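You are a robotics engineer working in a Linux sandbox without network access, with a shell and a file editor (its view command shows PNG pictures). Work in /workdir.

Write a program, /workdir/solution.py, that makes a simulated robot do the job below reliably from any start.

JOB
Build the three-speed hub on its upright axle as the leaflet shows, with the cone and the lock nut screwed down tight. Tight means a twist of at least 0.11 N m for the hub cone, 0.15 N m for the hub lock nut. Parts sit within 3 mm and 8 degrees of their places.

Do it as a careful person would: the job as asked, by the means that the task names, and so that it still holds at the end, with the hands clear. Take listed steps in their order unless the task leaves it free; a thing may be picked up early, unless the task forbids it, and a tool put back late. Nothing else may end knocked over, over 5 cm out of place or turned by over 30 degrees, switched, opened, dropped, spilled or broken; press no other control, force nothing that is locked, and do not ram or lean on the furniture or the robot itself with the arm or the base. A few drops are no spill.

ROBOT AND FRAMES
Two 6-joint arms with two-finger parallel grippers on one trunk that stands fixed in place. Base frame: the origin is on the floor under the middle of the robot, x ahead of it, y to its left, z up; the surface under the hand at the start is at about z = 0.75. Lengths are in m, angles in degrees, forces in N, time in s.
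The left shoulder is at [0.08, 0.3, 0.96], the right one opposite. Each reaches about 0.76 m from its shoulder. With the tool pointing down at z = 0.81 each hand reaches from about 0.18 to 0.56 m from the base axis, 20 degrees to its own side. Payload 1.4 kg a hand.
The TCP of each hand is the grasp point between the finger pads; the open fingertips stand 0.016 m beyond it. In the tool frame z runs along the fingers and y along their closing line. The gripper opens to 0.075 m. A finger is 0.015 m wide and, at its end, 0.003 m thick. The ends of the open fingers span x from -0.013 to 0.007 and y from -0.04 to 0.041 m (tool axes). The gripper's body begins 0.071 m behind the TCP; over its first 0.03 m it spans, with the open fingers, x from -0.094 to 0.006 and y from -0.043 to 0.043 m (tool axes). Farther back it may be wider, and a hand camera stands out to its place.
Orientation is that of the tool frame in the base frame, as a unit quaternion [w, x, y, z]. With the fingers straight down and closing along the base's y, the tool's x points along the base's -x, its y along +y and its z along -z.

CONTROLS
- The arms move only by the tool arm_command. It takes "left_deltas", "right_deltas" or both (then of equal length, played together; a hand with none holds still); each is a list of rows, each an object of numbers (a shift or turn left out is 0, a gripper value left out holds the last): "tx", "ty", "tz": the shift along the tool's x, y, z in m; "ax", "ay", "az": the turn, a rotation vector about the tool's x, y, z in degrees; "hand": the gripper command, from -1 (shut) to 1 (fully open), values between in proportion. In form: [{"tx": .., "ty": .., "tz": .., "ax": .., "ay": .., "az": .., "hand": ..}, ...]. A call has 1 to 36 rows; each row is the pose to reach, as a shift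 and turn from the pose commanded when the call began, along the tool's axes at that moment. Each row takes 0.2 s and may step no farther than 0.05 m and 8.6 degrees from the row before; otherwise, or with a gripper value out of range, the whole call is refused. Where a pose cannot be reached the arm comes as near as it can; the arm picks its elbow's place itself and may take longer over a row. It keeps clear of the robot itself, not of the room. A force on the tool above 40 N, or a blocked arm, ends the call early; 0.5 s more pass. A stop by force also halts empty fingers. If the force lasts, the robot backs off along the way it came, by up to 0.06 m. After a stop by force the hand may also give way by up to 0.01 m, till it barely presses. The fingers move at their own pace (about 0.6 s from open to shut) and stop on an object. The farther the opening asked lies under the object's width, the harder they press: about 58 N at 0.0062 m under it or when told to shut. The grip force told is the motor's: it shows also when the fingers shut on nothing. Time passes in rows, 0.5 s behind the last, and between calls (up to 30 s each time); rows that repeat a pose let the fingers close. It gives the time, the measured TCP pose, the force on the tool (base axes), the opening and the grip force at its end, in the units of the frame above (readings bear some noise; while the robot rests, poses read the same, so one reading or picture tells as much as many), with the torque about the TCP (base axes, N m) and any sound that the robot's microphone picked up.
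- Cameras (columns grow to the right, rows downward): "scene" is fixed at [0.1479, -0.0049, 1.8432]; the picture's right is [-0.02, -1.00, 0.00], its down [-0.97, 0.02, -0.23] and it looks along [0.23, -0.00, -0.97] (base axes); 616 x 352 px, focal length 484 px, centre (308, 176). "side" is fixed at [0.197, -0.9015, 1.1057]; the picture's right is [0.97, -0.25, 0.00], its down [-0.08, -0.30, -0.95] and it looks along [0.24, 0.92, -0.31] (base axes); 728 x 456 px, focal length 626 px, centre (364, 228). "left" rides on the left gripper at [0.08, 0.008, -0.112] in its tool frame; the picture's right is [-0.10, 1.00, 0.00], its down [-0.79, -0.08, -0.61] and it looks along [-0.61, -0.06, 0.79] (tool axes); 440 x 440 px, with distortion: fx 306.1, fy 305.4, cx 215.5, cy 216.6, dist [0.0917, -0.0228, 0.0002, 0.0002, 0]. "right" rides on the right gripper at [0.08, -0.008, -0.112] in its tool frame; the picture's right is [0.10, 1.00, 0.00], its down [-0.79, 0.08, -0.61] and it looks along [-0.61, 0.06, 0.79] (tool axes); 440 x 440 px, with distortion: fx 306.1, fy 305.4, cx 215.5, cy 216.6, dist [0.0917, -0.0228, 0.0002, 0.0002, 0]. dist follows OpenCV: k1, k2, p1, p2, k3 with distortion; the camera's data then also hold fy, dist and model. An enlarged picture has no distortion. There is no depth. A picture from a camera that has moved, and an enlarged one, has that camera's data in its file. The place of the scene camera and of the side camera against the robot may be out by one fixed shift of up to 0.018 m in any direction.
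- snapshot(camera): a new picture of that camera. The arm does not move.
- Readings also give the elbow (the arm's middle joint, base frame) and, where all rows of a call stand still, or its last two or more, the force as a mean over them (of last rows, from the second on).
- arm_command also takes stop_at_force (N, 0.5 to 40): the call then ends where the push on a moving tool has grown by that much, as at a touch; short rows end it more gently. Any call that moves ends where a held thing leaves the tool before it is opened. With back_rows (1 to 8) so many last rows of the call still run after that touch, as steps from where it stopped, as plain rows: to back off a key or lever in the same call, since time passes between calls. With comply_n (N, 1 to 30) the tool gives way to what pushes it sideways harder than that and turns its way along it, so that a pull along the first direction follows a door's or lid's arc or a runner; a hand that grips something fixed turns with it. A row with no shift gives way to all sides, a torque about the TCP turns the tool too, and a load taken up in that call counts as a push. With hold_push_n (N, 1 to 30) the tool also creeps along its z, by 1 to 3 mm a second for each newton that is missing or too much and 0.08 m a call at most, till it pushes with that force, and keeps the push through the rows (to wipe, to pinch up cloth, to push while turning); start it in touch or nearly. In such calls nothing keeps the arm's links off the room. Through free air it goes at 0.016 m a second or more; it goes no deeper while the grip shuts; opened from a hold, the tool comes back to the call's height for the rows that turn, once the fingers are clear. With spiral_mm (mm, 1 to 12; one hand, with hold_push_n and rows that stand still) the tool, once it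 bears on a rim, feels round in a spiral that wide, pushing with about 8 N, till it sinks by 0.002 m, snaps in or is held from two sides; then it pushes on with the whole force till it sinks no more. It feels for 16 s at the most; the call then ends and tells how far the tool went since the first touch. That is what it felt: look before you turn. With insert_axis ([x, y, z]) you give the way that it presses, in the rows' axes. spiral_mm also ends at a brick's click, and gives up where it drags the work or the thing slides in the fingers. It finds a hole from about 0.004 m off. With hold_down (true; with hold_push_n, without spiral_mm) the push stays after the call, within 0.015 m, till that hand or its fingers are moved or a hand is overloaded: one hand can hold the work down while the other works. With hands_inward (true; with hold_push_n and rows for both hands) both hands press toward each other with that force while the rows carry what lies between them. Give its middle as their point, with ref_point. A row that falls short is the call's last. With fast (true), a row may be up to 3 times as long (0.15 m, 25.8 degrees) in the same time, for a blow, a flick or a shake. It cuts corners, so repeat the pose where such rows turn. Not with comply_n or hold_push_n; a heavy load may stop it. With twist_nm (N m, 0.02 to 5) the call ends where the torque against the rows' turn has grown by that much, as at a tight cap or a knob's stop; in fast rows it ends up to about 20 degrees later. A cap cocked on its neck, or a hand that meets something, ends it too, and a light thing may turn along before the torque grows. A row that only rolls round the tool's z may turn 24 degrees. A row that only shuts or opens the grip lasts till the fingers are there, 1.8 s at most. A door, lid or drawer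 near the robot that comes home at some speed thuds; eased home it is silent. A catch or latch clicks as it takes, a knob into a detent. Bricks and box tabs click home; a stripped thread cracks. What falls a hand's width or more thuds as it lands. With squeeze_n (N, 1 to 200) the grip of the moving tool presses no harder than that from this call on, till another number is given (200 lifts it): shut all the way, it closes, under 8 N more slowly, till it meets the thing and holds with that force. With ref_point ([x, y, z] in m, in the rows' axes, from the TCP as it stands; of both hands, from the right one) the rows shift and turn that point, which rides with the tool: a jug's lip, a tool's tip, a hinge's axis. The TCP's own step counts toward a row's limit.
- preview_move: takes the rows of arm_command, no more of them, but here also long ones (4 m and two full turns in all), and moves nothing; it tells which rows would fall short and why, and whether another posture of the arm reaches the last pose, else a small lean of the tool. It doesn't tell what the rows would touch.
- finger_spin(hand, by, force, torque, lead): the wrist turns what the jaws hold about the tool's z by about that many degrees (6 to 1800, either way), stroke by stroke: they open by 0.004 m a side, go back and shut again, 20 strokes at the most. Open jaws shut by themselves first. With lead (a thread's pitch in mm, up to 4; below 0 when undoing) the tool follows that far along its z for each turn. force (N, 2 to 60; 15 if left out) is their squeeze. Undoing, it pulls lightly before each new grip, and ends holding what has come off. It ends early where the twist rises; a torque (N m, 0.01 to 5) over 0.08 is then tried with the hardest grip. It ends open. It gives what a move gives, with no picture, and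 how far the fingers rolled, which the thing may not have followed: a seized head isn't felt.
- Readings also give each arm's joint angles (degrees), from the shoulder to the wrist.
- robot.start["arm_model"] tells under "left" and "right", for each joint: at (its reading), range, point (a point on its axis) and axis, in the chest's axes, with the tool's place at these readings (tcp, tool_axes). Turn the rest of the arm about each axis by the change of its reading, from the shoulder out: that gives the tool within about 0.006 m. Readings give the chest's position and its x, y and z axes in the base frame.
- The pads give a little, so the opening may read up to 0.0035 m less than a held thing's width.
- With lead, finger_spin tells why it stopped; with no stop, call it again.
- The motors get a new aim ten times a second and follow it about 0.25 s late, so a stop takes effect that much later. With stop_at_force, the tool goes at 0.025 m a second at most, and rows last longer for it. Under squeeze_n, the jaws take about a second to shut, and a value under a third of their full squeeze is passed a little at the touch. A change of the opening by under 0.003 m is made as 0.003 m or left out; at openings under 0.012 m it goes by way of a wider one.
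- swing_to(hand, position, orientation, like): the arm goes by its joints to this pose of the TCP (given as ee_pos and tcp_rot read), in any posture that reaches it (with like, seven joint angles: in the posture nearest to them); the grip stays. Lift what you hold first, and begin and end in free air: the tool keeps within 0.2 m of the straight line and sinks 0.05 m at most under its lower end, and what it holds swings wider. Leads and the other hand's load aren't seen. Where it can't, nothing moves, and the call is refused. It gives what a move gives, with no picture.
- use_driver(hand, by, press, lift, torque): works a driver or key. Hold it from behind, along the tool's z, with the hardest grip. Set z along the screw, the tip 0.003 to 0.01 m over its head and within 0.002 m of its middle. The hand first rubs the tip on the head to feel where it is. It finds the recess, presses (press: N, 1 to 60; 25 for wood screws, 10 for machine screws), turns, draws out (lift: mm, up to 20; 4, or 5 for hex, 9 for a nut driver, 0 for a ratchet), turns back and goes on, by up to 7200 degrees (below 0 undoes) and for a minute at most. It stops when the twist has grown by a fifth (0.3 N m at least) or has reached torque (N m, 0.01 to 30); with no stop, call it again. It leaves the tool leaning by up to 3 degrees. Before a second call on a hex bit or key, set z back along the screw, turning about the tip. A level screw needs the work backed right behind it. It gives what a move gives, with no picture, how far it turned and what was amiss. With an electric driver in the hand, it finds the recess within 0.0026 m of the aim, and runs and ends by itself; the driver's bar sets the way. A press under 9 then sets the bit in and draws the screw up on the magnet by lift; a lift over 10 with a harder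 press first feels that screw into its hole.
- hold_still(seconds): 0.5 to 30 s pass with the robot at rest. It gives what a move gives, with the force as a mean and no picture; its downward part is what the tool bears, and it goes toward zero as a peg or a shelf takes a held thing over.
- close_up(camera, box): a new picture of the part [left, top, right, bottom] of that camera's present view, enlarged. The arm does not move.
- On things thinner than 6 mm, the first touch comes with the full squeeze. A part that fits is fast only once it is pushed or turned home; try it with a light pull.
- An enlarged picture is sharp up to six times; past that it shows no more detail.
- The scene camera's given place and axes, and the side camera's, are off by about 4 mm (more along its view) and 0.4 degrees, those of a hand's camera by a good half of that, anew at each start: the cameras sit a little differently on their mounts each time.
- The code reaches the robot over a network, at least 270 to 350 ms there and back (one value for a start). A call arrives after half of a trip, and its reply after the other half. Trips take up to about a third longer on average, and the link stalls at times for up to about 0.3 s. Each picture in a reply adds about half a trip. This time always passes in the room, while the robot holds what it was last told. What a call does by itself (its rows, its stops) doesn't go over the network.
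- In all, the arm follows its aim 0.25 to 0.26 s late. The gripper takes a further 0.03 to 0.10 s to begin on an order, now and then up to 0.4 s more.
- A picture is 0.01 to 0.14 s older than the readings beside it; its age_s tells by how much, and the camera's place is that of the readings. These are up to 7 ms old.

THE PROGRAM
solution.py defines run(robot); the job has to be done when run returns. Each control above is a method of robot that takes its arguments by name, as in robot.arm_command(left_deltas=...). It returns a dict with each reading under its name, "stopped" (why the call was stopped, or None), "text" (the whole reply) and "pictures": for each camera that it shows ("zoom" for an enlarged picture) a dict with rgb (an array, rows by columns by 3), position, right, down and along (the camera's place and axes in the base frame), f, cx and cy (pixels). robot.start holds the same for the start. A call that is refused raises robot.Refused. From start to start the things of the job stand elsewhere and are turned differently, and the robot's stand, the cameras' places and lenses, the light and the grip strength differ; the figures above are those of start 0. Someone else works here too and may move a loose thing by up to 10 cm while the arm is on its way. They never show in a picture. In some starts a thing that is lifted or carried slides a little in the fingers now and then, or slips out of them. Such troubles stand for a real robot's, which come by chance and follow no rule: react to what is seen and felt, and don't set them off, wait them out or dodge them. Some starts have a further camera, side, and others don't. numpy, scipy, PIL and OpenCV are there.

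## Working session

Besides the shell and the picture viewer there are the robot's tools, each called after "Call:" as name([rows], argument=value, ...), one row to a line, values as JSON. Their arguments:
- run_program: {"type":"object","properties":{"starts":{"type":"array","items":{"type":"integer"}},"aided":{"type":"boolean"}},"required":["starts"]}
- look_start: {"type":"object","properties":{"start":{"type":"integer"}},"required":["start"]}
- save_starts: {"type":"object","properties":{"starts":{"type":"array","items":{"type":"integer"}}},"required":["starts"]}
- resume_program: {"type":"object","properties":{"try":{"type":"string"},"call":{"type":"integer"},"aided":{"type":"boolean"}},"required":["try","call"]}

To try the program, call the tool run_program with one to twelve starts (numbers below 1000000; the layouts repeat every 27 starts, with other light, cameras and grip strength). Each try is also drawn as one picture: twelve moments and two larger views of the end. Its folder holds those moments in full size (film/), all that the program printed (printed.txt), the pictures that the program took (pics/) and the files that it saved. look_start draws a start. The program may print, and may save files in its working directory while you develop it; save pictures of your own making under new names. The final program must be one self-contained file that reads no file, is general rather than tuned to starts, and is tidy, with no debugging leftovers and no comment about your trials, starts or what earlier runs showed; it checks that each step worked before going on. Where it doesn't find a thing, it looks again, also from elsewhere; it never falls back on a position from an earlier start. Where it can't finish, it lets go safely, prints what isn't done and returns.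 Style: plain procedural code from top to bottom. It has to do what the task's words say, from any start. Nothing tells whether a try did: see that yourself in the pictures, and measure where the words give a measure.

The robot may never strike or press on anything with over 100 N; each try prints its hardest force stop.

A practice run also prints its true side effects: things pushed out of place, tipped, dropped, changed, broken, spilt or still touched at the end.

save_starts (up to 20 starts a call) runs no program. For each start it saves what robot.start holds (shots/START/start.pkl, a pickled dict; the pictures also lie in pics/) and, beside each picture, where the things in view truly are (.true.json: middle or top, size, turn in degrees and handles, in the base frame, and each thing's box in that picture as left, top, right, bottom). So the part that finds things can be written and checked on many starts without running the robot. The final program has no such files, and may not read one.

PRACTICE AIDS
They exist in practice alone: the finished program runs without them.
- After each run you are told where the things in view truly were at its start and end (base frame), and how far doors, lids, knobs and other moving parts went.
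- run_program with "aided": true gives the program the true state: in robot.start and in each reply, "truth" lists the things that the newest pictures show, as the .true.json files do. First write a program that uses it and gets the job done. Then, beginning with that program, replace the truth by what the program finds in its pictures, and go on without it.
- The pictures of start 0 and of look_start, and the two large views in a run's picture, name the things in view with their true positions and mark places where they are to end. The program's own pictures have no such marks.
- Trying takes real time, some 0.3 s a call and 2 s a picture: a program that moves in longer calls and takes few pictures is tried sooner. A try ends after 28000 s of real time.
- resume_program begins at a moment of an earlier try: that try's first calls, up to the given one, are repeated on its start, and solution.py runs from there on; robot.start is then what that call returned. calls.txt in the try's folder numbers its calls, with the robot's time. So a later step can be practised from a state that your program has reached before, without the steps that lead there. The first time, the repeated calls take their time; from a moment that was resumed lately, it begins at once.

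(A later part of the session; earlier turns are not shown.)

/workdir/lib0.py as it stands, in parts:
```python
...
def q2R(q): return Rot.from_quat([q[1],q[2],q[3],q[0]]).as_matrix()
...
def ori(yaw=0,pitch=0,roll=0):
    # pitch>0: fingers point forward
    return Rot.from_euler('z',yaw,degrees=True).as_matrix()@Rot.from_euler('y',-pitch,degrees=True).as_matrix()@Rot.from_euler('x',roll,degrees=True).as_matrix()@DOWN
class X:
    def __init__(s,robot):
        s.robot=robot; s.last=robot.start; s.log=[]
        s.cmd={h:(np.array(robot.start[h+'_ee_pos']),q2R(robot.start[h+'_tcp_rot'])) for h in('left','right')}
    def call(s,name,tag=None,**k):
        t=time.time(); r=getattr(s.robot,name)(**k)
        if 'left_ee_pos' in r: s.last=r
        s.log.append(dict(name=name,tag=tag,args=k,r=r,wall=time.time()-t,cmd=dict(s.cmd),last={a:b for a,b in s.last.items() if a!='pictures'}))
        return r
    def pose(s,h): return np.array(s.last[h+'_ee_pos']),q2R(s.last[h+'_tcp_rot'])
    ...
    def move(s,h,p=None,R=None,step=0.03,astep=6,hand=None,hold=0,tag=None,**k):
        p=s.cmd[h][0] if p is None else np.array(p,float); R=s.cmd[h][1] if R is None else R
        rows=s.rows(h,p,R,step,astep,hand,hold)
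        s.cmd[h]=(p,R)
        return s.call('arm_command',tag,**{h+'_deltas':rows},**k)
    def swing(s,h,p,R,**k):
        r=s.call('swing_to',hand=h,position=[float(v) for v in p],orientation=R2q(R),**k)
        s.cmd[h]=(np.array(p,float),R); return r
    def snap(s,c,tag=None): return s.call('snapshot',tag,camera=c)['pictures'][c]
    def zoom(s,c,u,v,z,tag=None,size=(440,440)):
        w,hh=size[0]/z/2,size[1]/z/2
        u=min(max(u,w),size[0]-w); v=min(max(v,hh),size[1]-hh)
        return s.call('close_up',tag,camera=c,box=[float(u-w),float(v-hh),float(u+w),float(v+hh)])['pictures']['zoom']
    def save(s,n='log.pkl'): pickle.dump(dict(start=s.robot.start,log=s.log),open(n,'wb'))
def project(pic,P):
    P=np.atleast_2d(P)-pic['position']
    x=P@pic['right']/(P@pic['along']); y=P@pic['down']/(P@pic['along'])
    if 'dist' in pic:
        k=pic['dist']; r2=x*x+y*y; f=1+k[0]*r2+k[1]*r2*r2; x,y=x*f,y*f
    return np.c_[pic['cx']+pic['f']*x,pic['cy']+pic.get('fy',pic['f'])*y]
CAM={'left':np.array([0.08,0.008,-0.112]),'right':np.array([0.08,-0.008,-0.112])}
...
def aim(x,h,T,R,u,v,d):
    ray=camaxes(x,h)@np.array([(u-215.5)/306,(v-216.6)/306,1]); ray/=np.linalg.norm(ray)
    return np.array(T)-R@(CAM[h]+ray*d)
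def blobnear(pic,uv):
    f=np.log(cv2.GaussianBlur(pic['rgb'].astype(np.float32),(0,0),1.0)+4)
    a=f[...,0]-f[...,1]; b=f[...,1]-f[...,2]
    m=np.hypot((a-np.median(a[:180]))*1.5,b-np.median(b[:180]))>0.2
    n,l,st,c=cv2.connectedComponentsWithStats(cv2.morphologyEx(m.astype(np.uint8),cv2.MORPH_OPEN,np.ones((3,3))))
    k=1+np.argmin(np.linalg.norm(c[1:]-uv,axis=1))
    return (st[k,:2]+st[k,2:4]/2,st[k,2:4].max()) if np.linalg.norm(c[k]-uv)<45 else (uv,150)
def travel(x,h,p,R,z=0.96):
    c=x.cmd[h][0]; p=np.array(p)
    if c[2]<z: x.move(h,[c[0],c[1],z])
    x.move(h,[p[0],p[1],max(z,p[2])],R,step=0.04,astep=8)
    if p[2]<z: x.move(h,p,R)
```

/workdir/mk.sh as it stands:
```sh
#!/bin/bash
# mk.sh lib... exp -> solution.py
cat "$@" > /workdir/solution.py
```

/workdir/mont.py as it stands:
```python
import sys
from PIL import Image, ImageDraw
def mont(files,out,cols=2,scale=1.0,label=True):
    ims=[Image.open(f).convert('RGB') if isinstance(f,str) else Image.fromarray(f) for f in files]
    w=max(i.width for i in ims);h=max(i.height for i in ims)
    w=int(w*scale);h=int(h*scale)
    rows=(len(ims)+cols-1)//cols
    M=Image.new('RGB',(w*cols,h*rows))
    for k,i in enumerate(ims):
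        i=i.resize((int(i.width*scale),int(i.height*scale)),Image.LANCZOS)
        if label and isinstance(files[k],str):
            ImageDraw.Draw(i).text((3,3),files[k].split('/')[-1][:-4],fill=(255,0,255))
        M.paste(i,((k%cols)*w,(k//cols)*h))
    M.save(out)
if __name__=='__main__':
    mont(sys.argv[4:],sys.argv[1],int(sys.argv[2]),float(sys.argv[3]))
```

```bash
cd /workdir; cat >> lib0.py <<'EOF'
J=[0,1,3,4,5,6]
class Arm:
    def __init__(s,start,h):
        m=start['arm_model'][h]; c=np.array(start['chest position'])
        s.at=np.radians(m['at'])[J]; s.rng=np.radians(m['range'])[J]; s.pt=np.array(m['point'])[J]+c
        s.ax=np.array(m['axis'])[J]; s.ax/=np.linalg.norm(s.ax,axis=1)[:,None]
        s.p=np.array(m['tcp'])+c; s.R=Rot.from_matrix(np.array(m['tool_axes']).T).as_matrix()
    def fk(s,q,full=False):
        R=np.eye(3); t=np.zeros(3); A=[];P=[]
        for i in range(6):
            A.append(R@s.ax[i]); P.append(R@s.pt[i]+t)
            Ri=cv2.Rodrigues(s.ax[i]*(q[i]-s.at[i]))[0]
            t=t+R@(s.pt[i]-Ri@s.pt[i]); R=R@Ri
        p=R@s.p+t
        if full:
            A=np.array(A);P=np.array(P)
            return p,R@s.R,np.r_[np.cross(A,p-P).T,A.T],A,P
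        return p,R@s.R
    def ik(s,p,R,q=None):
        q=s.at.copy() if q is None else q.copy()
        for it in range(60):
            pp,RR,Jc,_,_=s.fk(q,True)
            e=np.r_[p-pp,cv2.Rodrigues(R@RR.T)[0].ravel()]
            if np.abs(e).max()<1e-5: break
            d=Jc.T@np.linalg.solve(Jc@Jc.T+1e-5*np.eye(6),e); q+=d*min(1,0.4/np.abs(d).max())
        m=np.degrees(np.minimum(q-s.rng[:,0],s.rng[:,1]-q)).min()
        return q,(m if np.abs(e).max()<1e-4 else -99)
EOF
cat > t3.py <<'EOF'
from lib0 import *
D=pickle.load(open('runs/005_start0/log.pkl','rb'))
for h in ('right','left'):
    A=Arm(D['start'],h); E=[]
    for e in D['log']:
        r=e['r']
        if h+'_ee_pos' in r:
            p,R=A.fk(np.radians(r[h+'_joint angles'])[J])
            E.append(np.r_[(p-r[h+'_ee_pos'])*1000,Rot.from_matrix(R@q2R(r[h+'_tcp_rot']).T).as_rotvec(degrees=True)])
    print(h,np.round(np.mean(E,0),2),np.round(np.std(E,0),2))
A=Arm(D['start'],'right')
for z in (0.76,0.8,0.85,0.9,0.93,0.96,1.0):
    s=''
    for pitch in (-20,-10,0,10,20,30,45,60):
        ok=[r for r in np.arange(0.1,0.8,0.01) if A.ik(np.array([0.06+r,-0.3,z]),ori(0,pitch))[1]>2]
        s+=' p%d:%s'%(pitch,'%.2f-%.2f'%(min(ok),max(ok)) if ok else '-')
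    print(z,s)
for s in range(27):
    st=pickle.load(open(f'shots/{s}/start.pkl','rb'))
    out=[]
    for c in ('scene','side'):
        pic=st['pictures'][c]
        f=np.log(cv2.GaussianBlur(pic['rgb'].astype(np.float32),(0,0),0.7)+4)
        m=((f[...,2]-f[...,0])>0.25).astype(np.uint8)
        v,u=np.nonzero(m); ray=pic['along']+np.outer((u-pic['cx'])/pic['f'],pic['right'])+np.outer((v-pic['cy'])/pic['f'],pic['down'])
        P=pic['position']+ray*((0.76-pic['position'][2])/ray[:,2])[:,None]
        P=P[(P[:,0]>0.25)&(P[:,0]<0.6)&(abs(P[:,1])<0.25)]
        out.append(np.round(np.median(P[:,:2],0),3) if len(P)>30 else None)
    print(s,*out)
EOF
python3 t3.py
```

```text
right [-0.01  0.01  0.17 -0.01 -0.    0.  ] [0.25 0.27 0.24 0.05 0.06 0.06]
left [-0.02 -0.13 -0.   -0.02  0.01  0.03] [0.11 0.24 0.13 0.05 0.03 0.05]
0.76  p-20:0.10-0.40 p-10:0.10-0.44 p0:0.10-0.49 p10:0.11-0.53 p20:0.15-0.57 p30:0.20-0.61 p45:0.26-0.67 p60:0.32-0.72
0.8  p-20:0.10-0.39 p-10:0.10-0.44 p0:0.10-0.48 p10:0.10-0.52 p20:0.11-0.57 p30:0.17-0.61 p45:0.25-0.67 p60:0.30-0.72
0.85  p-20:0.10-0.36 p-10:0.10-0.42 p0:0.10-0.47 p10:0.10-0.51 p20:0.10-0.56 p30:0.10-0.60 p45:0.19-0.66 p60:0.29-0.72
0.9  p-20:0.10-0.32 p-10:0.10-0.38 p0:0.10-0.44 p10:0.10-0.50 p20:0.10-0.54 p30:0.10-0.58 p45:0.12-0.65 p60:0.19-0.71
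0.93  p-20:0.10-0.28 p-10:0.10-0.35 p0:0.10-0.42 p10:0.10-0.48 p20:0.10-0.53 p30:0.10-0.57 p45:0.10-0.64 p60:0.17-0.70
0.96  p-20:0.10-0.21 p-10:0.10-0.31 p0:0.10-0.39 p10:0.10-0.46 p20:0.10-0.51 p30:0.10-0.56 p45:0.10-0.63 p60:0.16-0.69
1.0  p-20:- p-10:- p0:0.11-0.33 p10:0.10-0.42 p20:0.10-0.49 p30:0.10-0.54 p45:0.10-0.61 p60:0.12-0.68
0 [ 0.382 -0.072] [ 0.398 -0.065]
1 None [0.441 0.012]
2 [0.396 0.054] [0.409 0.049]
3 [ 0.389 -0.05 ] [ 0.402 -0.055]
4 [0.453 0.086] [0.453 0.09 ]
5 [0.497 0.102] [0.502 0.103]
6 [ 0.422 -0.015] [ 0.445 -0.007]
7 [0.443 0.097] [0.437 0.102]
8 [ 0.439 -0.066] [ 0.456 -0.065]
9 None [ 0.444 -0.013]
10 None [ 0.447 -0.002]
11 [0.508 0.006] None
12 [0.433 0.078] [0.442 0.096]
13 [ 0.441 -0.013] [ 0.442 -0.015]
14 [0.491 0.038] [0.484 0.044]
15 [0.438 0.054] [0.448 0.048]
16 [0.521 0.055] [0.491 0.059]
17 [ 0.45  -0.004] [ 0.441 -0.021]
18 [0.513 0.081] [0.497 0.104]
19 [0.491 0.012] [ 0.498 -0.004]
20 None [0.437 0.024]
21 [0.441 0.078] [0.44  0.101]
22 [ 0.435 -0.069] [ 0.439 -0.044]
23 [0.493 0.091] [0.493 0.085]
24 [0.508 0.056] [0.491 0.052]
25 [ 0.541 -0.009] [ 0.535 -0.021]
26 [0.514 0.006] [0.518 0.015]
```

```bash
cd /workdir; python3 - <<'EOF'
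s=open('lib0.py').read()
s=s.replace("""        return s.call('arm_command',tag,**{h+'_deltas':rows},**k)""","""        r=s.call('arm_command',tag,**{h+'_deltas':rows},**k)
        if r['stopped'] or 'out of reach' in r['text']:
            print('!!',h,r['stopped'],[l for l in r['text'].split('\\n') if 'reach' in l]); s.cmd[h]=s.pose(h)
        return r""")
s=s.replace("s.log=[]\n","s.log=[]; s.arm={h:Arm(robot.start,h) for h in ('left','right')} if 'arm_model' in robot.start else None\n")
s=s[:s.index('def travel')]+'''def travel(x,h,p,R,z=0.96):
    c=x.cmd[h][0]; p=np.array(p)
    def high(c):
        az=azim(h,c); t=np.array([c[0],c[1],max(z,c[2])])
        for pitch in range(10,70,5):
            if x.arm[h].ik(t,ori(az,pitch))[1]>6: return t,ori(az,pitch)
    if c[2]<z: x.move(h,*high(c),step=0.02)
    x.swing(h,*high(p))
    x.move(h,p,R,step=0.02)
def azim(h,T): return np.degrees(np.arctan2(T[1]-(0.3 if h=='left' else -0.3),T[0]-0.06))
'''+s[s.index('J=[0,1,3'):]
open('lib0.py','w').write(s)
EOF
cat > e2.py <<'EOF'
def run(robot):
    x=X(robot)
    parts=dict(cageL=(0.436,-0.236,0.757),cageS=(0.38,-0.239,0.757),spacer=(0.386,-0.397,0.758),pawl=(0.289,-0.393,0.759),ring=(0.235,-0.295,0.78),shell=(0.467,-0.361,0.82),
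      nut=(0.36,-0.145,0.758),carrier=(0.233,-0.069,0.765),plate=(0.338,-0.043,0.76),cone=(0.545,-0.052,0.76),
      planet=(0.323,0.028,0.762),spring=(0.268,0.03,0.759),clutch=(0.412,0.287,0.758),driver=(0.301,0.285,0.765),brass=(0.556,0.297,0.762))
    try:
        h='right'
        for n,T in parts.items():
            if n=='planet':
                travel(x,h,[0.35,-0.35,0.96],ori(0,15)); h='left'
            az=azim(h,T)
            for k,(pitch,v,d) in enumerate([(-18,70,0.185),(25,150,0.20)]):
                if n=='shell': d+=0.03
                if n in('plate','cone','nut','planet'): d=0.30
                while True:
                    R=ori(az,pitch); p=aim(x,h,T,R,215,v,d)
                    if x.arm[h].ik(p,R)[1]>3: break
                    pitch+=2
                if k==0: travel(x,h,p,R)
                else: x.move(h,p,R,step=0.02)
                pic=x.snap(h,n); uv,s=blobnear(pic,project(pic,T)[0])
                x.zoom(h,*uv,min(6,440/(s*1.15)),n)
                print(n,k,pitch,np.round(p,3),np.round(uv-project(pic,T)[0]),x.last['stopped'],np.round(x.pose(h)[0]-p,3))
        travel(x,h,[0.35,0.35,0.96],ori(0,15))
    finally:
        x.save()
EOF
./mk.sh lib0.py e2.py; python3 - <<'EOF'
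# dry run: check the path geometry
import sys; sys.path.insert(0,'/workdir')
exec(open('/workdir/solution.py').read())
st=pickle.load(open('/workdir/shots/0/start.pkl','rb'))
class Rb: start=st
x=X(Rb)
for n,T,h in [('shell',(0.467,-0.361,0.82),'right'),('cageL',(0.436,-0.236,0.757),'right'),('plate',(0.338,-0.043,0.76),'right'),('cone',(0.545,-0.052,0.76),'right'),('nut',(0.36,-0.145,0.758),'right'),('spring',(0.268,0.03,0.759),'left'),('planet',(0.323,0.028,0.762),'left'),('spacer',(0.386,-0.397,0.758),'right')]:
    az=azim(h,T)
    for k,(pitch,v,d) in enumerate([(-18,70,0.185),(25,150,0.20)]):
        if n=='shell': d+=0.03
        if n in('plate','cone','nut','planet'): d=0.30
        while True:
            R=ori(az,pitch); p=aim(x,h,T,R,215,v,d)
            if x.arm[h].ik(p,R)[1]>3: break
            pitch+=2
        print(n,pitch,np.round(p,3),np.round(p+R@[-0.094,0,-0.071],3),np.round(p+R@CAM[h],3))
EOF
```

```text
shell 2 [ 0.499 -0.361  0.919] [ 0.589 -0.375  0.994] [ 0.415 -0.357  1.028]
shell 25 [ 0.41  -0.353  0.899] [ 0.465 -0.361  1.003] [ 0.291 -0.343  0.967]
cageL -10 [ 0.487 -0.222  0.818] [ 0.59  -0.205  0.871] [ 0.43  -0.24   0.942]
cageL 25 [ 0.402 -0.241  0.817] [ 0.457 -0.232  0.921] [ 0.286 -0.269  0.884]
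plate 0 [ 0.348 -0.029  0.941] [0.418 0.035 1.012] [ 0.295 -0.089  1.053]
plate 25 [ 0.259 -0.121  0.884] [ 0.299 -0.083  0.988] [ 0.176 -0.208  0.951]
cone 18 [ 0.508 -0.067  0.938] [ 0.568 -0.037  1.034] [ 0.413 -0.125  1.019]
cone 25 [ 0.448 -0.106  0.884] [ 0.497 -0.08   0.988] [ 0.345 -0.167  0.951]
nut -6 [ 0.391 -0.126  0.937] [ 0.48  -0.079  0.997] [ 0.334 -0.164  1.056]
nut 25 [ 0.263 -0.199  0.882] [ 0.312 -0.174  0.986] [ 0.16  -0.261  0.949]
spring -16 [ 0.301 -0.019  0.814] [ 0.368 -0.106  0.856] [0.279 0.023 0.944]
spring 25 [0.248 0.058 0.819] [0.282 0.014 0.923] [0.181 0.157 0.886]
planet 0 [0.334 0.015 0.943] [ 0.4   -0.053  1.014] [0.284 0.078 1.055]
planet 25 [0.25  0.112 0.885] [0.288 0.072 0.989] [0.172 0.203 0.953]
spacer -16 [ 0.444 -0.409  0.813] [ 0.549 -0.44   0.855] [ 0.397 -0.404  0.943]
spacer 25 [ 0.353 -0.387  0.818] [ 0.406 -0.403  0.922] [ 0.236 -0.36   0.885]
```

```bash
cd /workdir; python3 - <<'EOF'
s=open('e2.py').read()
s=s.replace("            az=azim(h,T)\n","            az=dict(spacer=-85,spring=-110,pawl=-50).get(n,azim(h,T))\n")
s=s.replace("                while True:","                if n=='cone' and k: d=0.38\n                while True:")
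open('e2.py','w').write(s)
EOF
./mk.sh lib0.py e2.py
```

```text
(no output)
```

Call:
run_program(starts=[0], aided=true)

```text
start 0: the program ran to its end; ended at 158 s after 126 calls; force stops 0; side effects: none; picture: runs/006_start0/film.png
truly, at the start (base frame, m): large hub ball cage middle [0.436, -0.236, 0.753], turned 66.0 degrees; sprocket driver middle [0.301, 0.285, 0.762], turned -131.0 degrees; brass ball ring middle [0.556, 0.297, 0.756], turned 57.0 degrees; red clutch spring middle [0.268, 0.03, 0.754], turned 122.0 degrees; sliding clutch middle [0.412, 0.287, 0.754], turned 44.0 degrees; planet carrier middle [0.233, -0.069, 0.764], turned 62.0 degrees; toothed gear ring middle [0.235, -0.295, 0.771], turned -39.0 degrees; pawl plate middle [0.338, -0.043, 0.759], turned -170.0 degrees; hub shell middle [0.467, -0.361, 0.792], turned -130.0 degrees; small hub ball cage middle [0.38, -0.239, 0.753], turned 103.0 degrees; green axle spacer middle [0.386, -0.397, 0.754], turned 79.0 degrees; planet gear middle [0.323, 0.028, 0.756], turned 55.0 degrees; planet gear middle [0.461, -0.018, 0.756], turned 50.0 degrees; planet gear middle [0.501, 0.117, 0.756], turned 83.0 degrees; blue pawl middle [0.289, -0.393, 0.755], turned 96.0 degrees; blue pawl middle [0.289, -0.09, 0.755], turned 168.0 degrees
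truly, at the end (base frame, m): large hub ball cage middle [0.436, -0.236, 0.753], turned 66.0 degrees; sprocket driver middle [0.301, 0.285, 0.762], turned -131.0 degrees; brass ball ring middle [0.556, 0.297, 0.756], turned 57.0 degrees; red clutch spring middle [0.268, 0.03, 0.754], turned 122.0 degrees; sliding clutch middle [0.412, 0.287, 0.754], turned 44.0 degrees; planet carrier middle [0.233, -0.069, 0.764], turned 62.0 degrees; toothed gear ring middle [0.235, -0.295, 0.771], turned -39.0 degrees; pawl plate middle [0.338, -0.043, 0.759], turned -170.0 degrees; hub shell middle [0.467, -0.361, 0.792], turned -130.0 degrees; small hub ball cage middle [0.38, -0.239, 0.753], turned 103.0 degrees; green axle spacer middle [0.386, -0.397, 0.754], turned 79.0 degrees; planet gear middle [0.323, 0.028, 0.756], turned 55.0 degrees; planet gear middle [0.461, -0.018, 0.756], turned 50.0 degrees; planet gear middle [0.501, 0.117, 0.756], turned 83.0 degrees; blue pawl middle [0.289, -0.393, 0.755], turned 96.0 degrees; blue pawl middle [0.289, -0.09, 0.755], turned 168.0 degrees
 -1.] None [-0.    -0.001 -0.001]
spacer 0 -18 [ 0.396 -0.457  0.811] [-20.  -1.] None [0.001 0.001 0.003]
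spacer 1 25 [ 0.383 -0.363  0.818] [-4.  0.] None [-0.001  0.001 -0.001]
pawl 0 -18 [ 0.332 -0.436  0.812] [-20.  -5.] None [-0.  0.  0.]
pawl 1 25 [ 0.267 -0.367  0.819] [-9.  1.] None [-0.001 -0.    -0.   ]
ring 0 -18 [ 0.295 -0.288  0.833] [ 4. -5.] None [-0.002 -0.     0.001]
!! right None ["right hand out of reach, approached as far as the arm can: row 5 (row 5: the arm would meet the robot's body; short by 0.006 m and 3.0 degrees)"]
ring 1 25 [ 0.201 -0.296  0.84 ] [ 4. -2.] None [ 0.041  0.004 -0.003]
!! right None ["right hand out of reach, approached as far as the arm can: row 1 (row 1: the arm would meet the robot's body; short by 0.015 m and 1.0 degrees)"]
shell 0 2 [ 0.499 -0.361  0.919] [-11.  -2.] None [-0.     0.001  0.001]
shell 1 25 [ 0.41  -0.353  0.899] [-5. -4.] None [ 0.001  0.    -0.001]
nut 0 -6 [ 0.391 -0.126  0.937] [-12.  -1.] None [-0.  0.  0.]
nut 1 25 [ 0.263 -0.199  0.882] [-7.  1.] None [-0.001  0.001 -0.001]
carrier 0 -18 [ 0.265 -0.018  0.818] [4. 8.] None [0.001 0.002 0.   ]
!! right None ["right hand out of reach, approached as far as the arm can: row 7 (row 7: the arm would meet the robot's body; short by 0.003 m and 1.0 degrees)"]
carrier 1 25 [ 0.212 -0.096  0.825] [-1.  7.] None [ 0.007  0.012 -0.002]
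plate 0 0 [ 0.348 -0.029  0.941] [-9.  9.] None [-0.     0.001  0.001]
plate 1 25 [ 0.259 -0.121  0.884] [0. 0.] None [0.    0.001 0.   ]
cone 0 18 [ 0.508 -0.067  0.938] [0. 1.] None [-0.     0.001  0.004]
cone 1 25 [ 0.394 -0.136  0.934] [3. 1.] None [-0.     0.002 -0.001]
planet 0 0 [0.334 0.015 0.943] [-10.  -0.] None [-0.001 -0.     0.001]
planet 1 25 [0.25  0.112 0.885] [-7. -2.] None [ 0.  0. -0.]
!! left None ["left hand out of reach, approached as far as the arm can: row 9 (row 9: the arm would meet the robot's body; short by 0.008 m and 3.0 degrees)"]
spring 0 -18 [ 0.244 -0.026  0.812] [-18.   7.] None [ 0.    -0.     0.023]
spring 1 25 [0.281 0.062 0.819] [-6.  5.] None [-0.001  0.001 -0.001]
clutch 0 -14 [0.468 0.281 0.815] [-8. -3.] None [0.    0.    0.001]
clutch 1 25 [0.378 0.289 0.818] [-3. -2.] None [ 0.001  0.001 -0.001]
driver 0 -18 [0.361 0.278 0.818] [-7. -6.] None [-0.001  0.001  0.001]
driver 1 25 [0.267 0.288 0.825] [ -5. -11.] None [ 0.001 -0.     0.   ]
brass 0 12 [0.582 0.293 0.838] [-4. -8.] None [ 0.    -0.002  0.003]
brass 1 25 [0.522 0.298 0.822] [ 0. -9.] None [-0.002 -0.    -0.002]
```

```bash
cd /workdir; cat > t4.py <<'EOF'
from lib0 import *
from mont import mont
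L=pickle.load(open('runs/006_start0/log.pkl','rb'))['log']
Z=[e for e in L if e['name']=='close_up']
print([(e['tag'],e['r']['pictures']['zoom']['f']) for e in Z])
ims=[e['r']['pictures']['zoom']['rgb'] for e in Z]
mont(ims[:16],'tmp/a.png',4); mont(ims[16:],'tmp/b.png',4)
EOF
python3 t4.py
```

```text
[('cageL', 1861.9), ('cageL', 1837.9), ('cageS', 1859.9), ('cageS', 1837.9), ('spacer', 1859.9), ('spacer', 1837.9), ('pawl', 1861.9), ('pawl', 1839.8), ('ring', 1859.9), ('ring', 1843.8), ('shell', 1003.3), ('shell', 1162.9), ('nut', 1859.9), ('nut', 1837.9), ('carrier', 1857.9), ('carrier', 1584.8), ('plate', 1857.9), ('plate', 786.6), ('cone', 1859.9), ('cone', 1839.8), ('planet', 1859.9), ('planet', 1839.8), ('spring', 1857.9), ('spring', 1839.8), ('clutch', 1800.9), ('clutch', 1837.9), ('driver', 953.3), ('driver', 1237.3), ('brass', 1086.5), ('brass', 1334.1)]
```

View /workdir/tmp/a.png

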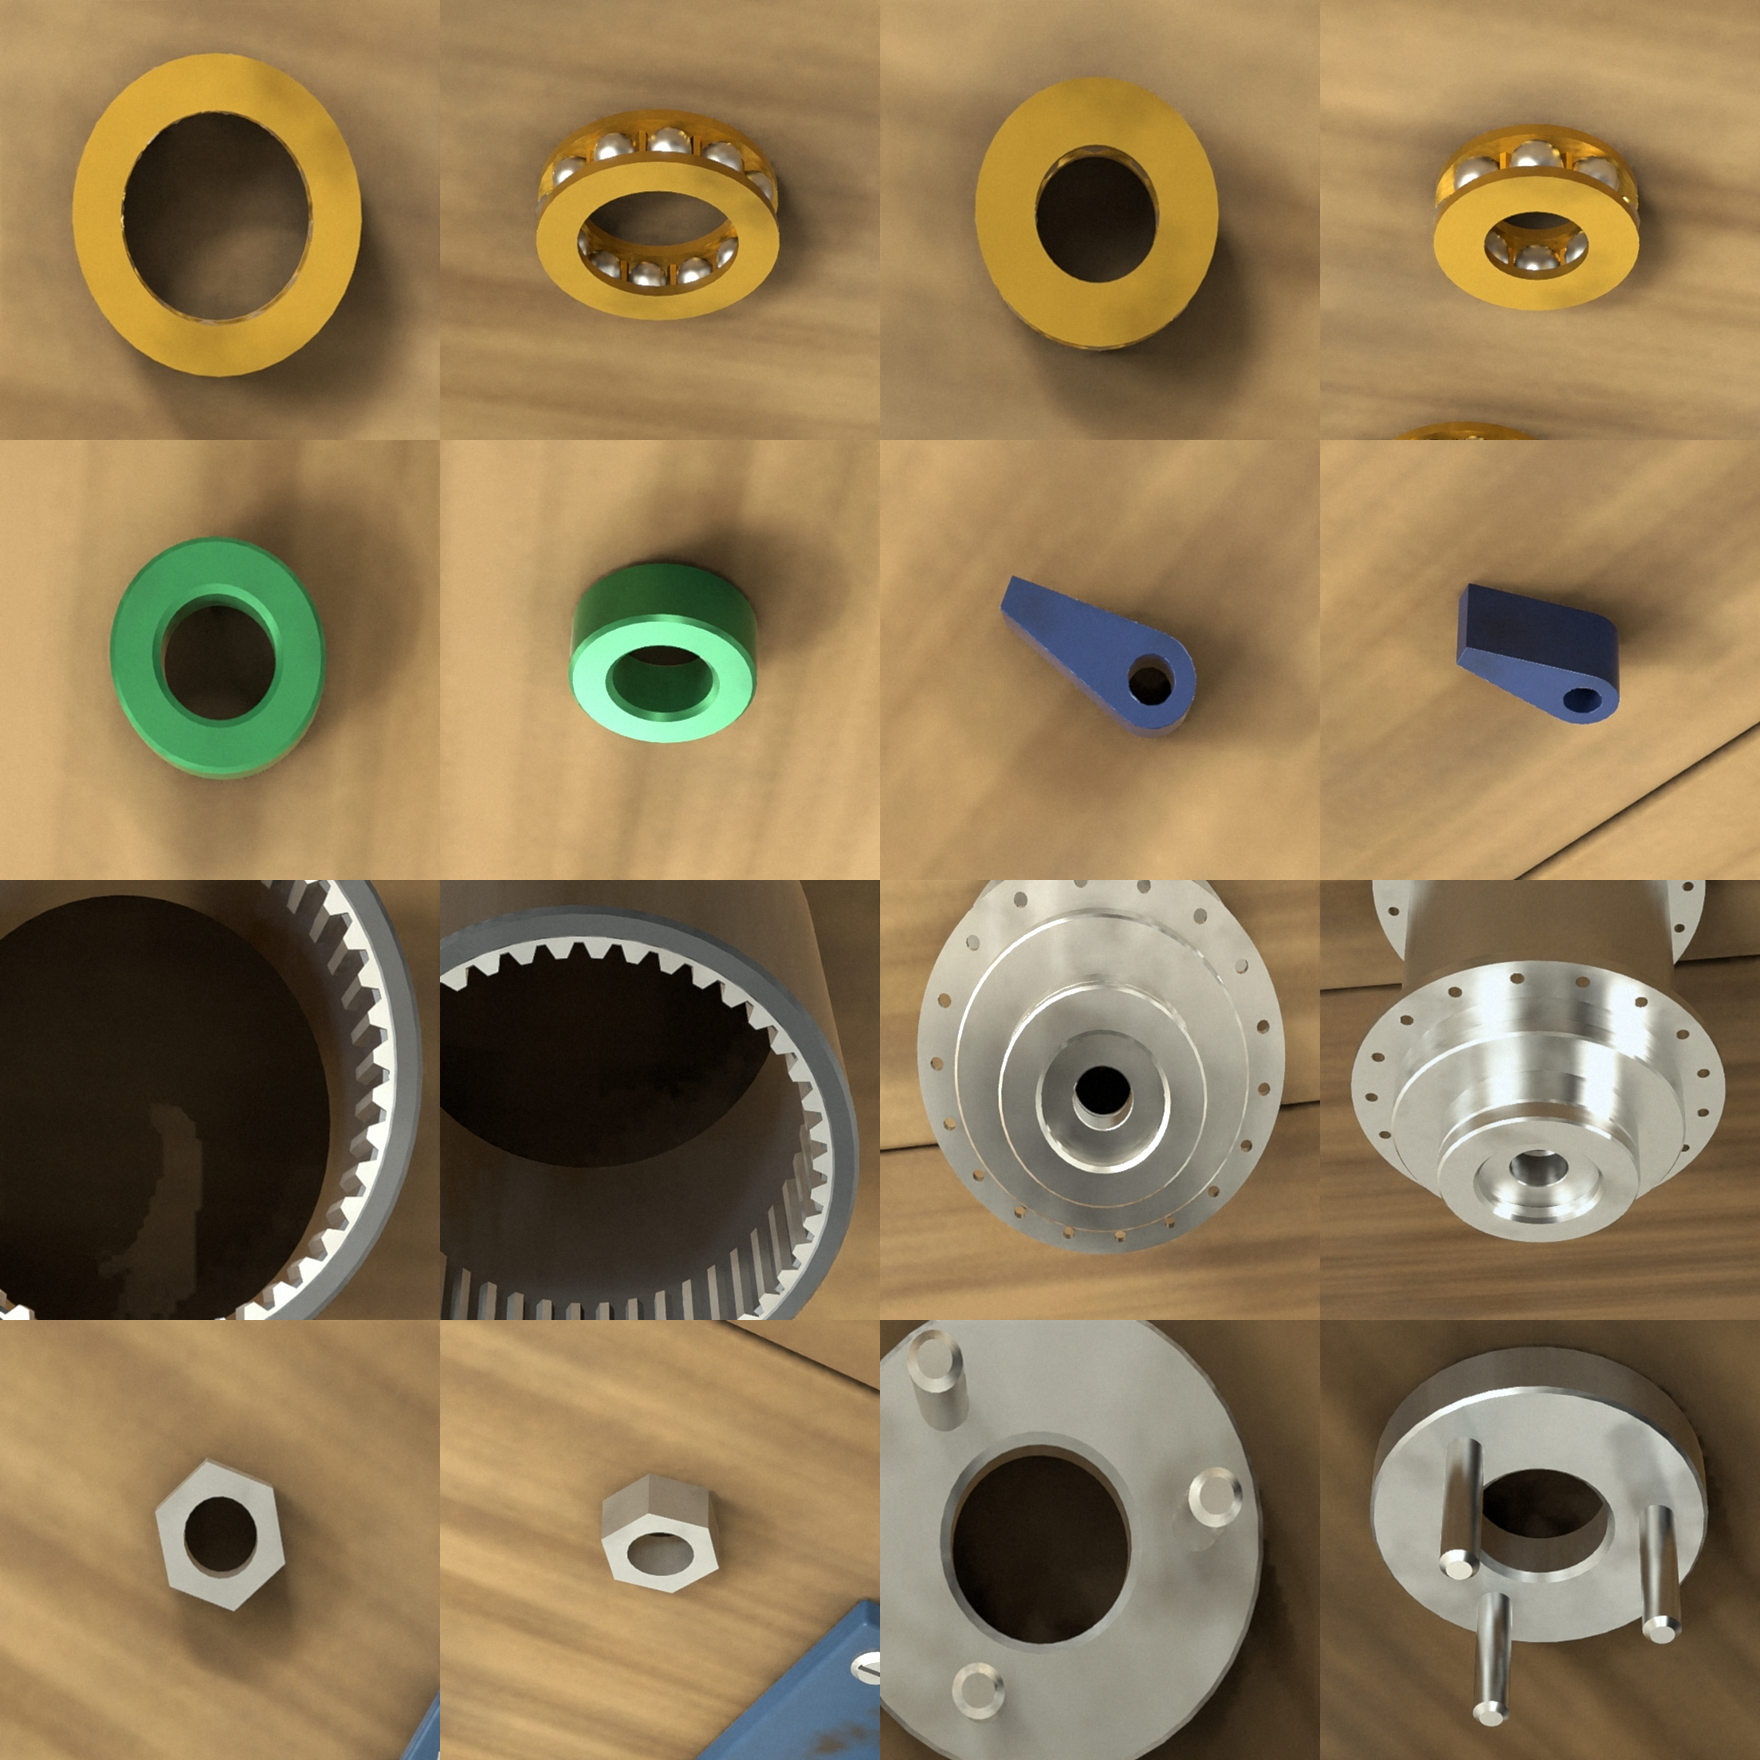

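View /workdir/tmp/b.png

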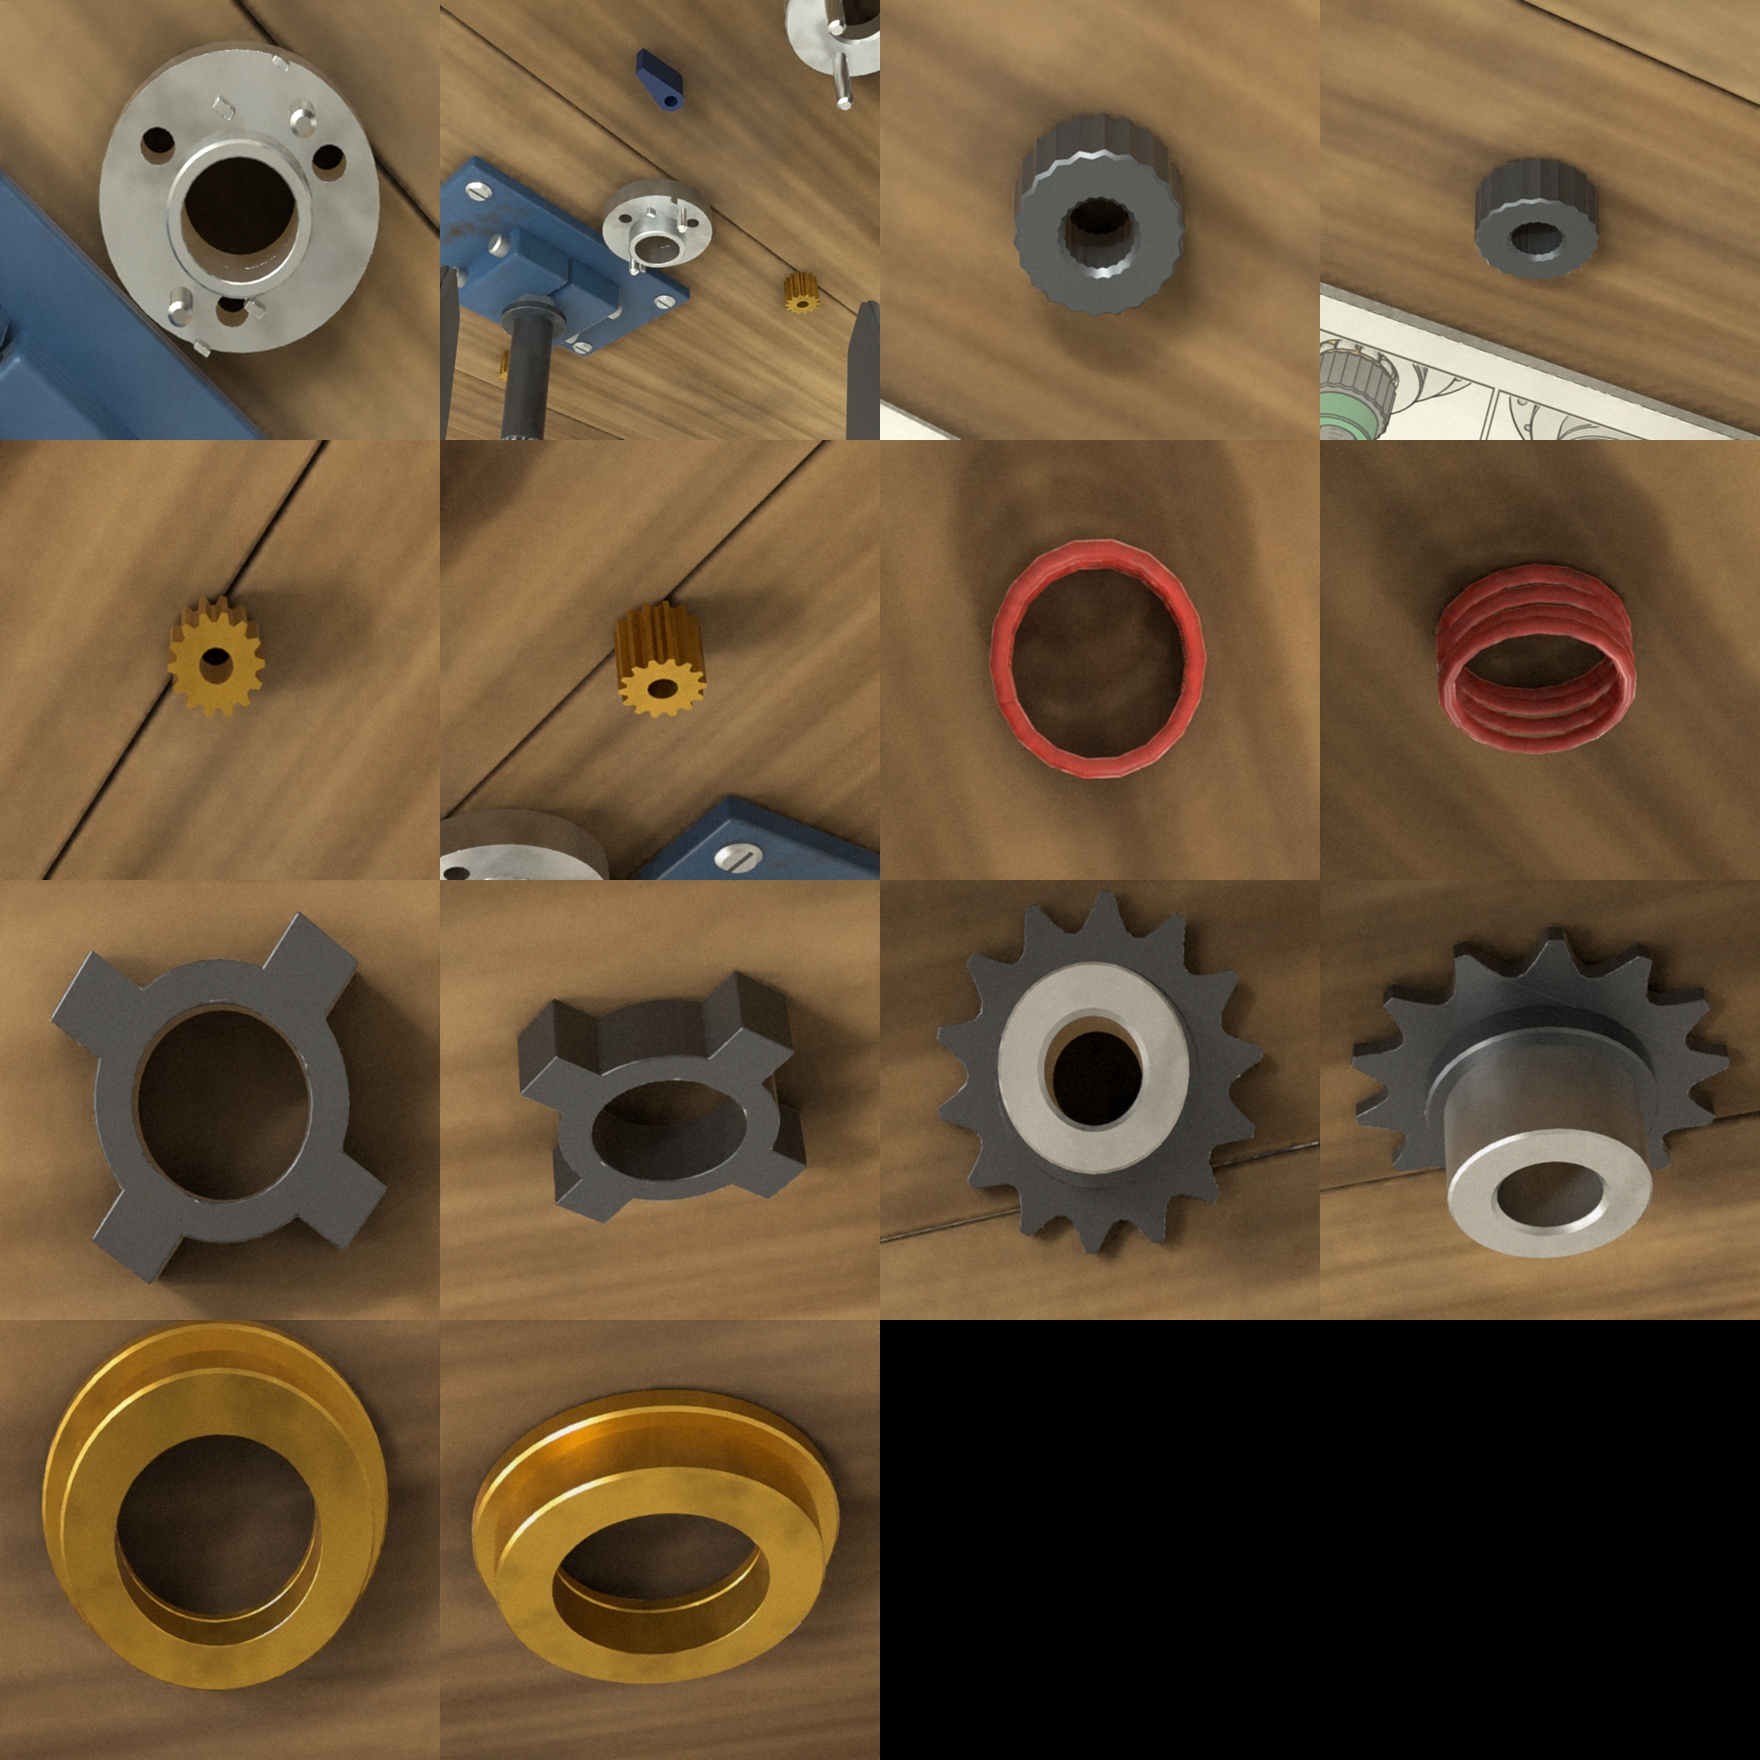

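```bash
cd /workdir; cat > e3.py <<'EOF'
def run(robot):
    x=X(robot); rng=np.random.default_rng(1)
    S=np.array([0.395,-0.058,0.75])
    def view(h,T,az,pitch,u,v,d,roll=0):
        while True:
            R=ori(az,pitch,roll); p=aim(x,h,T,R,u,v,d)
            if x.arm[h].ik(p,R)[1]>3: return p,R
            pitch+=2
            if pitch>80: return None
    try:
        for h in ('right','left'):
            sg=1 if h=='left' else -1
            # own fingers
            travel(x,h,[0.33,0.2*sg,0.93],ori(0,10))
            for hand in (1,0,-0.5,-1):
                x.move(h,hand=hand,hold=4); pic=x.snap(h,'fing'); x.zoom(h,215,215,2,'fing')
                if hand<0: x.zoom(h,215,195,6,'fing')
                if h=='right':
                    for c,sz in (('side',(728,456)),('scene',(616,352))):
                        uv=project(robot.start['pictures'][c],x.pose(h)[0]+[0.02,0,0.05])[0]; x.zoom(c,*uv,3,'grip',sz)
            x.move(h,hand=1,hold=3)
            n=0
            while n<16:
                T=S+[0,0,0.05]
                r=view(h,T,azim(h,T)+rng.uniform(-45,45),rng.uniform(0,45),rng.uniform(170,260),rng.uniform(110,170),rng.uniform(0.25,0.36))
                if r is None or r[0][2]<0.86 or r[0][0]<0.25: continue
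                if r[0][2]<0.935 and np.linalg.norm(r[0][:2]-S[:2])<0.11: continue
                if (r[0]+r[1]@CAM[h])[0]<0.17: continue
                n+=1
                x.swing(h,x.cmd[h][0]*[1,1,0]+[0,0,0.97],ori(azim(h,x.cmd[h][0]),35)) if x.cmd[h][0][2]<0.935 else None
                travel(x,h,*r,z=0.93)
                pic=x.snap(h,'stand'); x.zoom(h,*project(pic,S+[0,0,0.04])[0],2,'stand')
            p,R=view(h,S+[0,0,0.09],azim(h,S),45,215,150,0.25)
            travel(x,h,p,R); pic=x.snap(h,'axle')
            for z in (0.02,0.06,0.1,0.14): x.zoom(h,*project(pic,S+[0,0,z])[0],5,'axle')
            if h=='right':
                uv=project(pic,S+[0,0,0.1])[0]
                q=x.arm[h].ik(p,R)[0]
                for j,dq in ((0,0.4),(4,0.7),(5,1.0),(1,0.4),(3,0.7)):
                    for k in (1,2,1,0,-1,-2,-1,0):
                        qq=q.copy(); qq[j]+=np.radians(dq*k); x.move(h,*x.arm[h].fk(qq)); x.zoom(h,*project(pic,S+[0,0,0.05])[0],2.3,'play%d'%j)
            travel(x,h,[0.35,0.35*sg,0.96],ori(0,15))
        h='left'
        for T in ([0.665,0.13,0.86],[0.665,-0.12,0.86],[0.64,-0.02,0.8]):
            p,R=view(h,T,-20,35,215,120,0.3); travel(x,h,p,R); x.snap(h,'leaf')
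            for du in (-110,0,110):
                for v in (55,150): x.zoom(h,215+du,v,3.5,'leaf')
    finally:
        x.save()
EOF
./mk.sh lib0.py e3.py
```

```text
(no output)
```

Call:
run_program(starts=[0], aided=true)

```text
start 0: the program ran to its end; ended at 292 s after 308 calls; force stops 0; side effects: none; picture: runs/007_start0/film.png
truly, at the start (base frame, m): large hub ball cage middle [0.436, -0.236, 0.753], turned 66.0 degrees; sprocket driver middle [0.301, 0.285, 0.762], turned -131.0 degrees; brass ball ring middle [0.556, 0.297, 0.756], turned 57.0 degrees; red clutch spring middle [0.268, 0.03, 0.754], turned 122.0 degrees; sliding clutch middle [0.412, 0.287, 0.754], turned 44.0 degrees; planet carrier middle [0.233, -0.069, 0.764], turned 62.0 degrees; toothed gear ring middle [0.235, -0.295, 0.771], turned -39.0 degrees; pawl plate middle [0.338, -0.043, 0.759], turned -170.0 degrees; hub shell middle [0.467, -0.361, 0.792], turned -130.0 degrees; small hub ball cage middle [0.38, -0.239, 0.753], turned 103.0 degrees; green axle spacer middle [0.386, -0.397, 0.754], turned 79.0 degrees; planet gear middle [0.323, 0.028, 0.756], turned 55.0 degrees; planet gear middle [0.461, -0.018, 0.756], turned 50.0 degrees; planet gear middle [0.501, 0.117, 0.756], turned 83.0 degrees; blue pawl middle [0.289, -0.393, 0.755], turned 96.0 degrees; blue pawl middle [0.289, -0.09, 0.755], turned 168.0 degrees
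truly, at the end (base frame, m): large hub ball cage middle [0.436, -0.236, 0.753], turned 66.0 degrees; sprocket driver middle [0.301, 0.285, 0.762], turned -131.0 degrees; brass ball ring middle [0.556, 0.297, 0.756], turned 57.0 degrees; red clutch spring middle [0.268, 0.03, 0.754], turned 122.0 degrees; sliding clutch middle [0.412, 0.287, 0.754], turned 44.0 degrees; planet carrier middle [0.233, -0.069, 0.764], turned 62.0 degrees; toothed gear ring middle [0.235, -0.295, 0.771], turned -39.0 degrees; pawl plate middle [0.338, -0.043, 0.759], turned -170.0 degrees; hub shell middle [0.467, -0.361, 0.792], turned -130.0 degrees; small hub ball cage middle [0.38, -0.239, 0.753], turned 103.0 degrees; green axle spacer middle [0.386, -0.397, 0.754], turned 79.0 degrees; planet gear middle [0.323, 0.028, 0.756], turned 55.0 degrees; planet gear middle [0.461, -0.018, 0.756], turned 50.0 degrees; planet gear middle [0.501, 0.117, 0.756], turned 83.0 degrees; blue pawl middle [0.289, -0.393, 0.755], turned 96.0 degrees; blue pawl middle [0.289, -0.09, 0.755], turned 168.0 degrees
```

```bash
cd /workdir; cat > t4.py <<'EOF'
from lib0 import *
from mont import mont
L=pickle.load(open('runs/007_start0/log.pkl','rb'))['log']
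def Z(t): return [e['r']['pictures']['zoom']['rgb'] for e in L if e['name']=='close_up' and e['tag']==t]
mont([i[::-1,::-1] for i in Z('leaf')],'tmp/a.png',6,0.7)
mont(Z('axle')+Z('stand')[:2]+Z('stand')[16:18],'tmp/b.png',4)
mont(Z('grip')[0:8:2]+Z('grip')[1:2]+Z('fing')[:6],'tmp/c.png',3,0.85)
EOF
python3 t4.py
```

```text
(no output)
```

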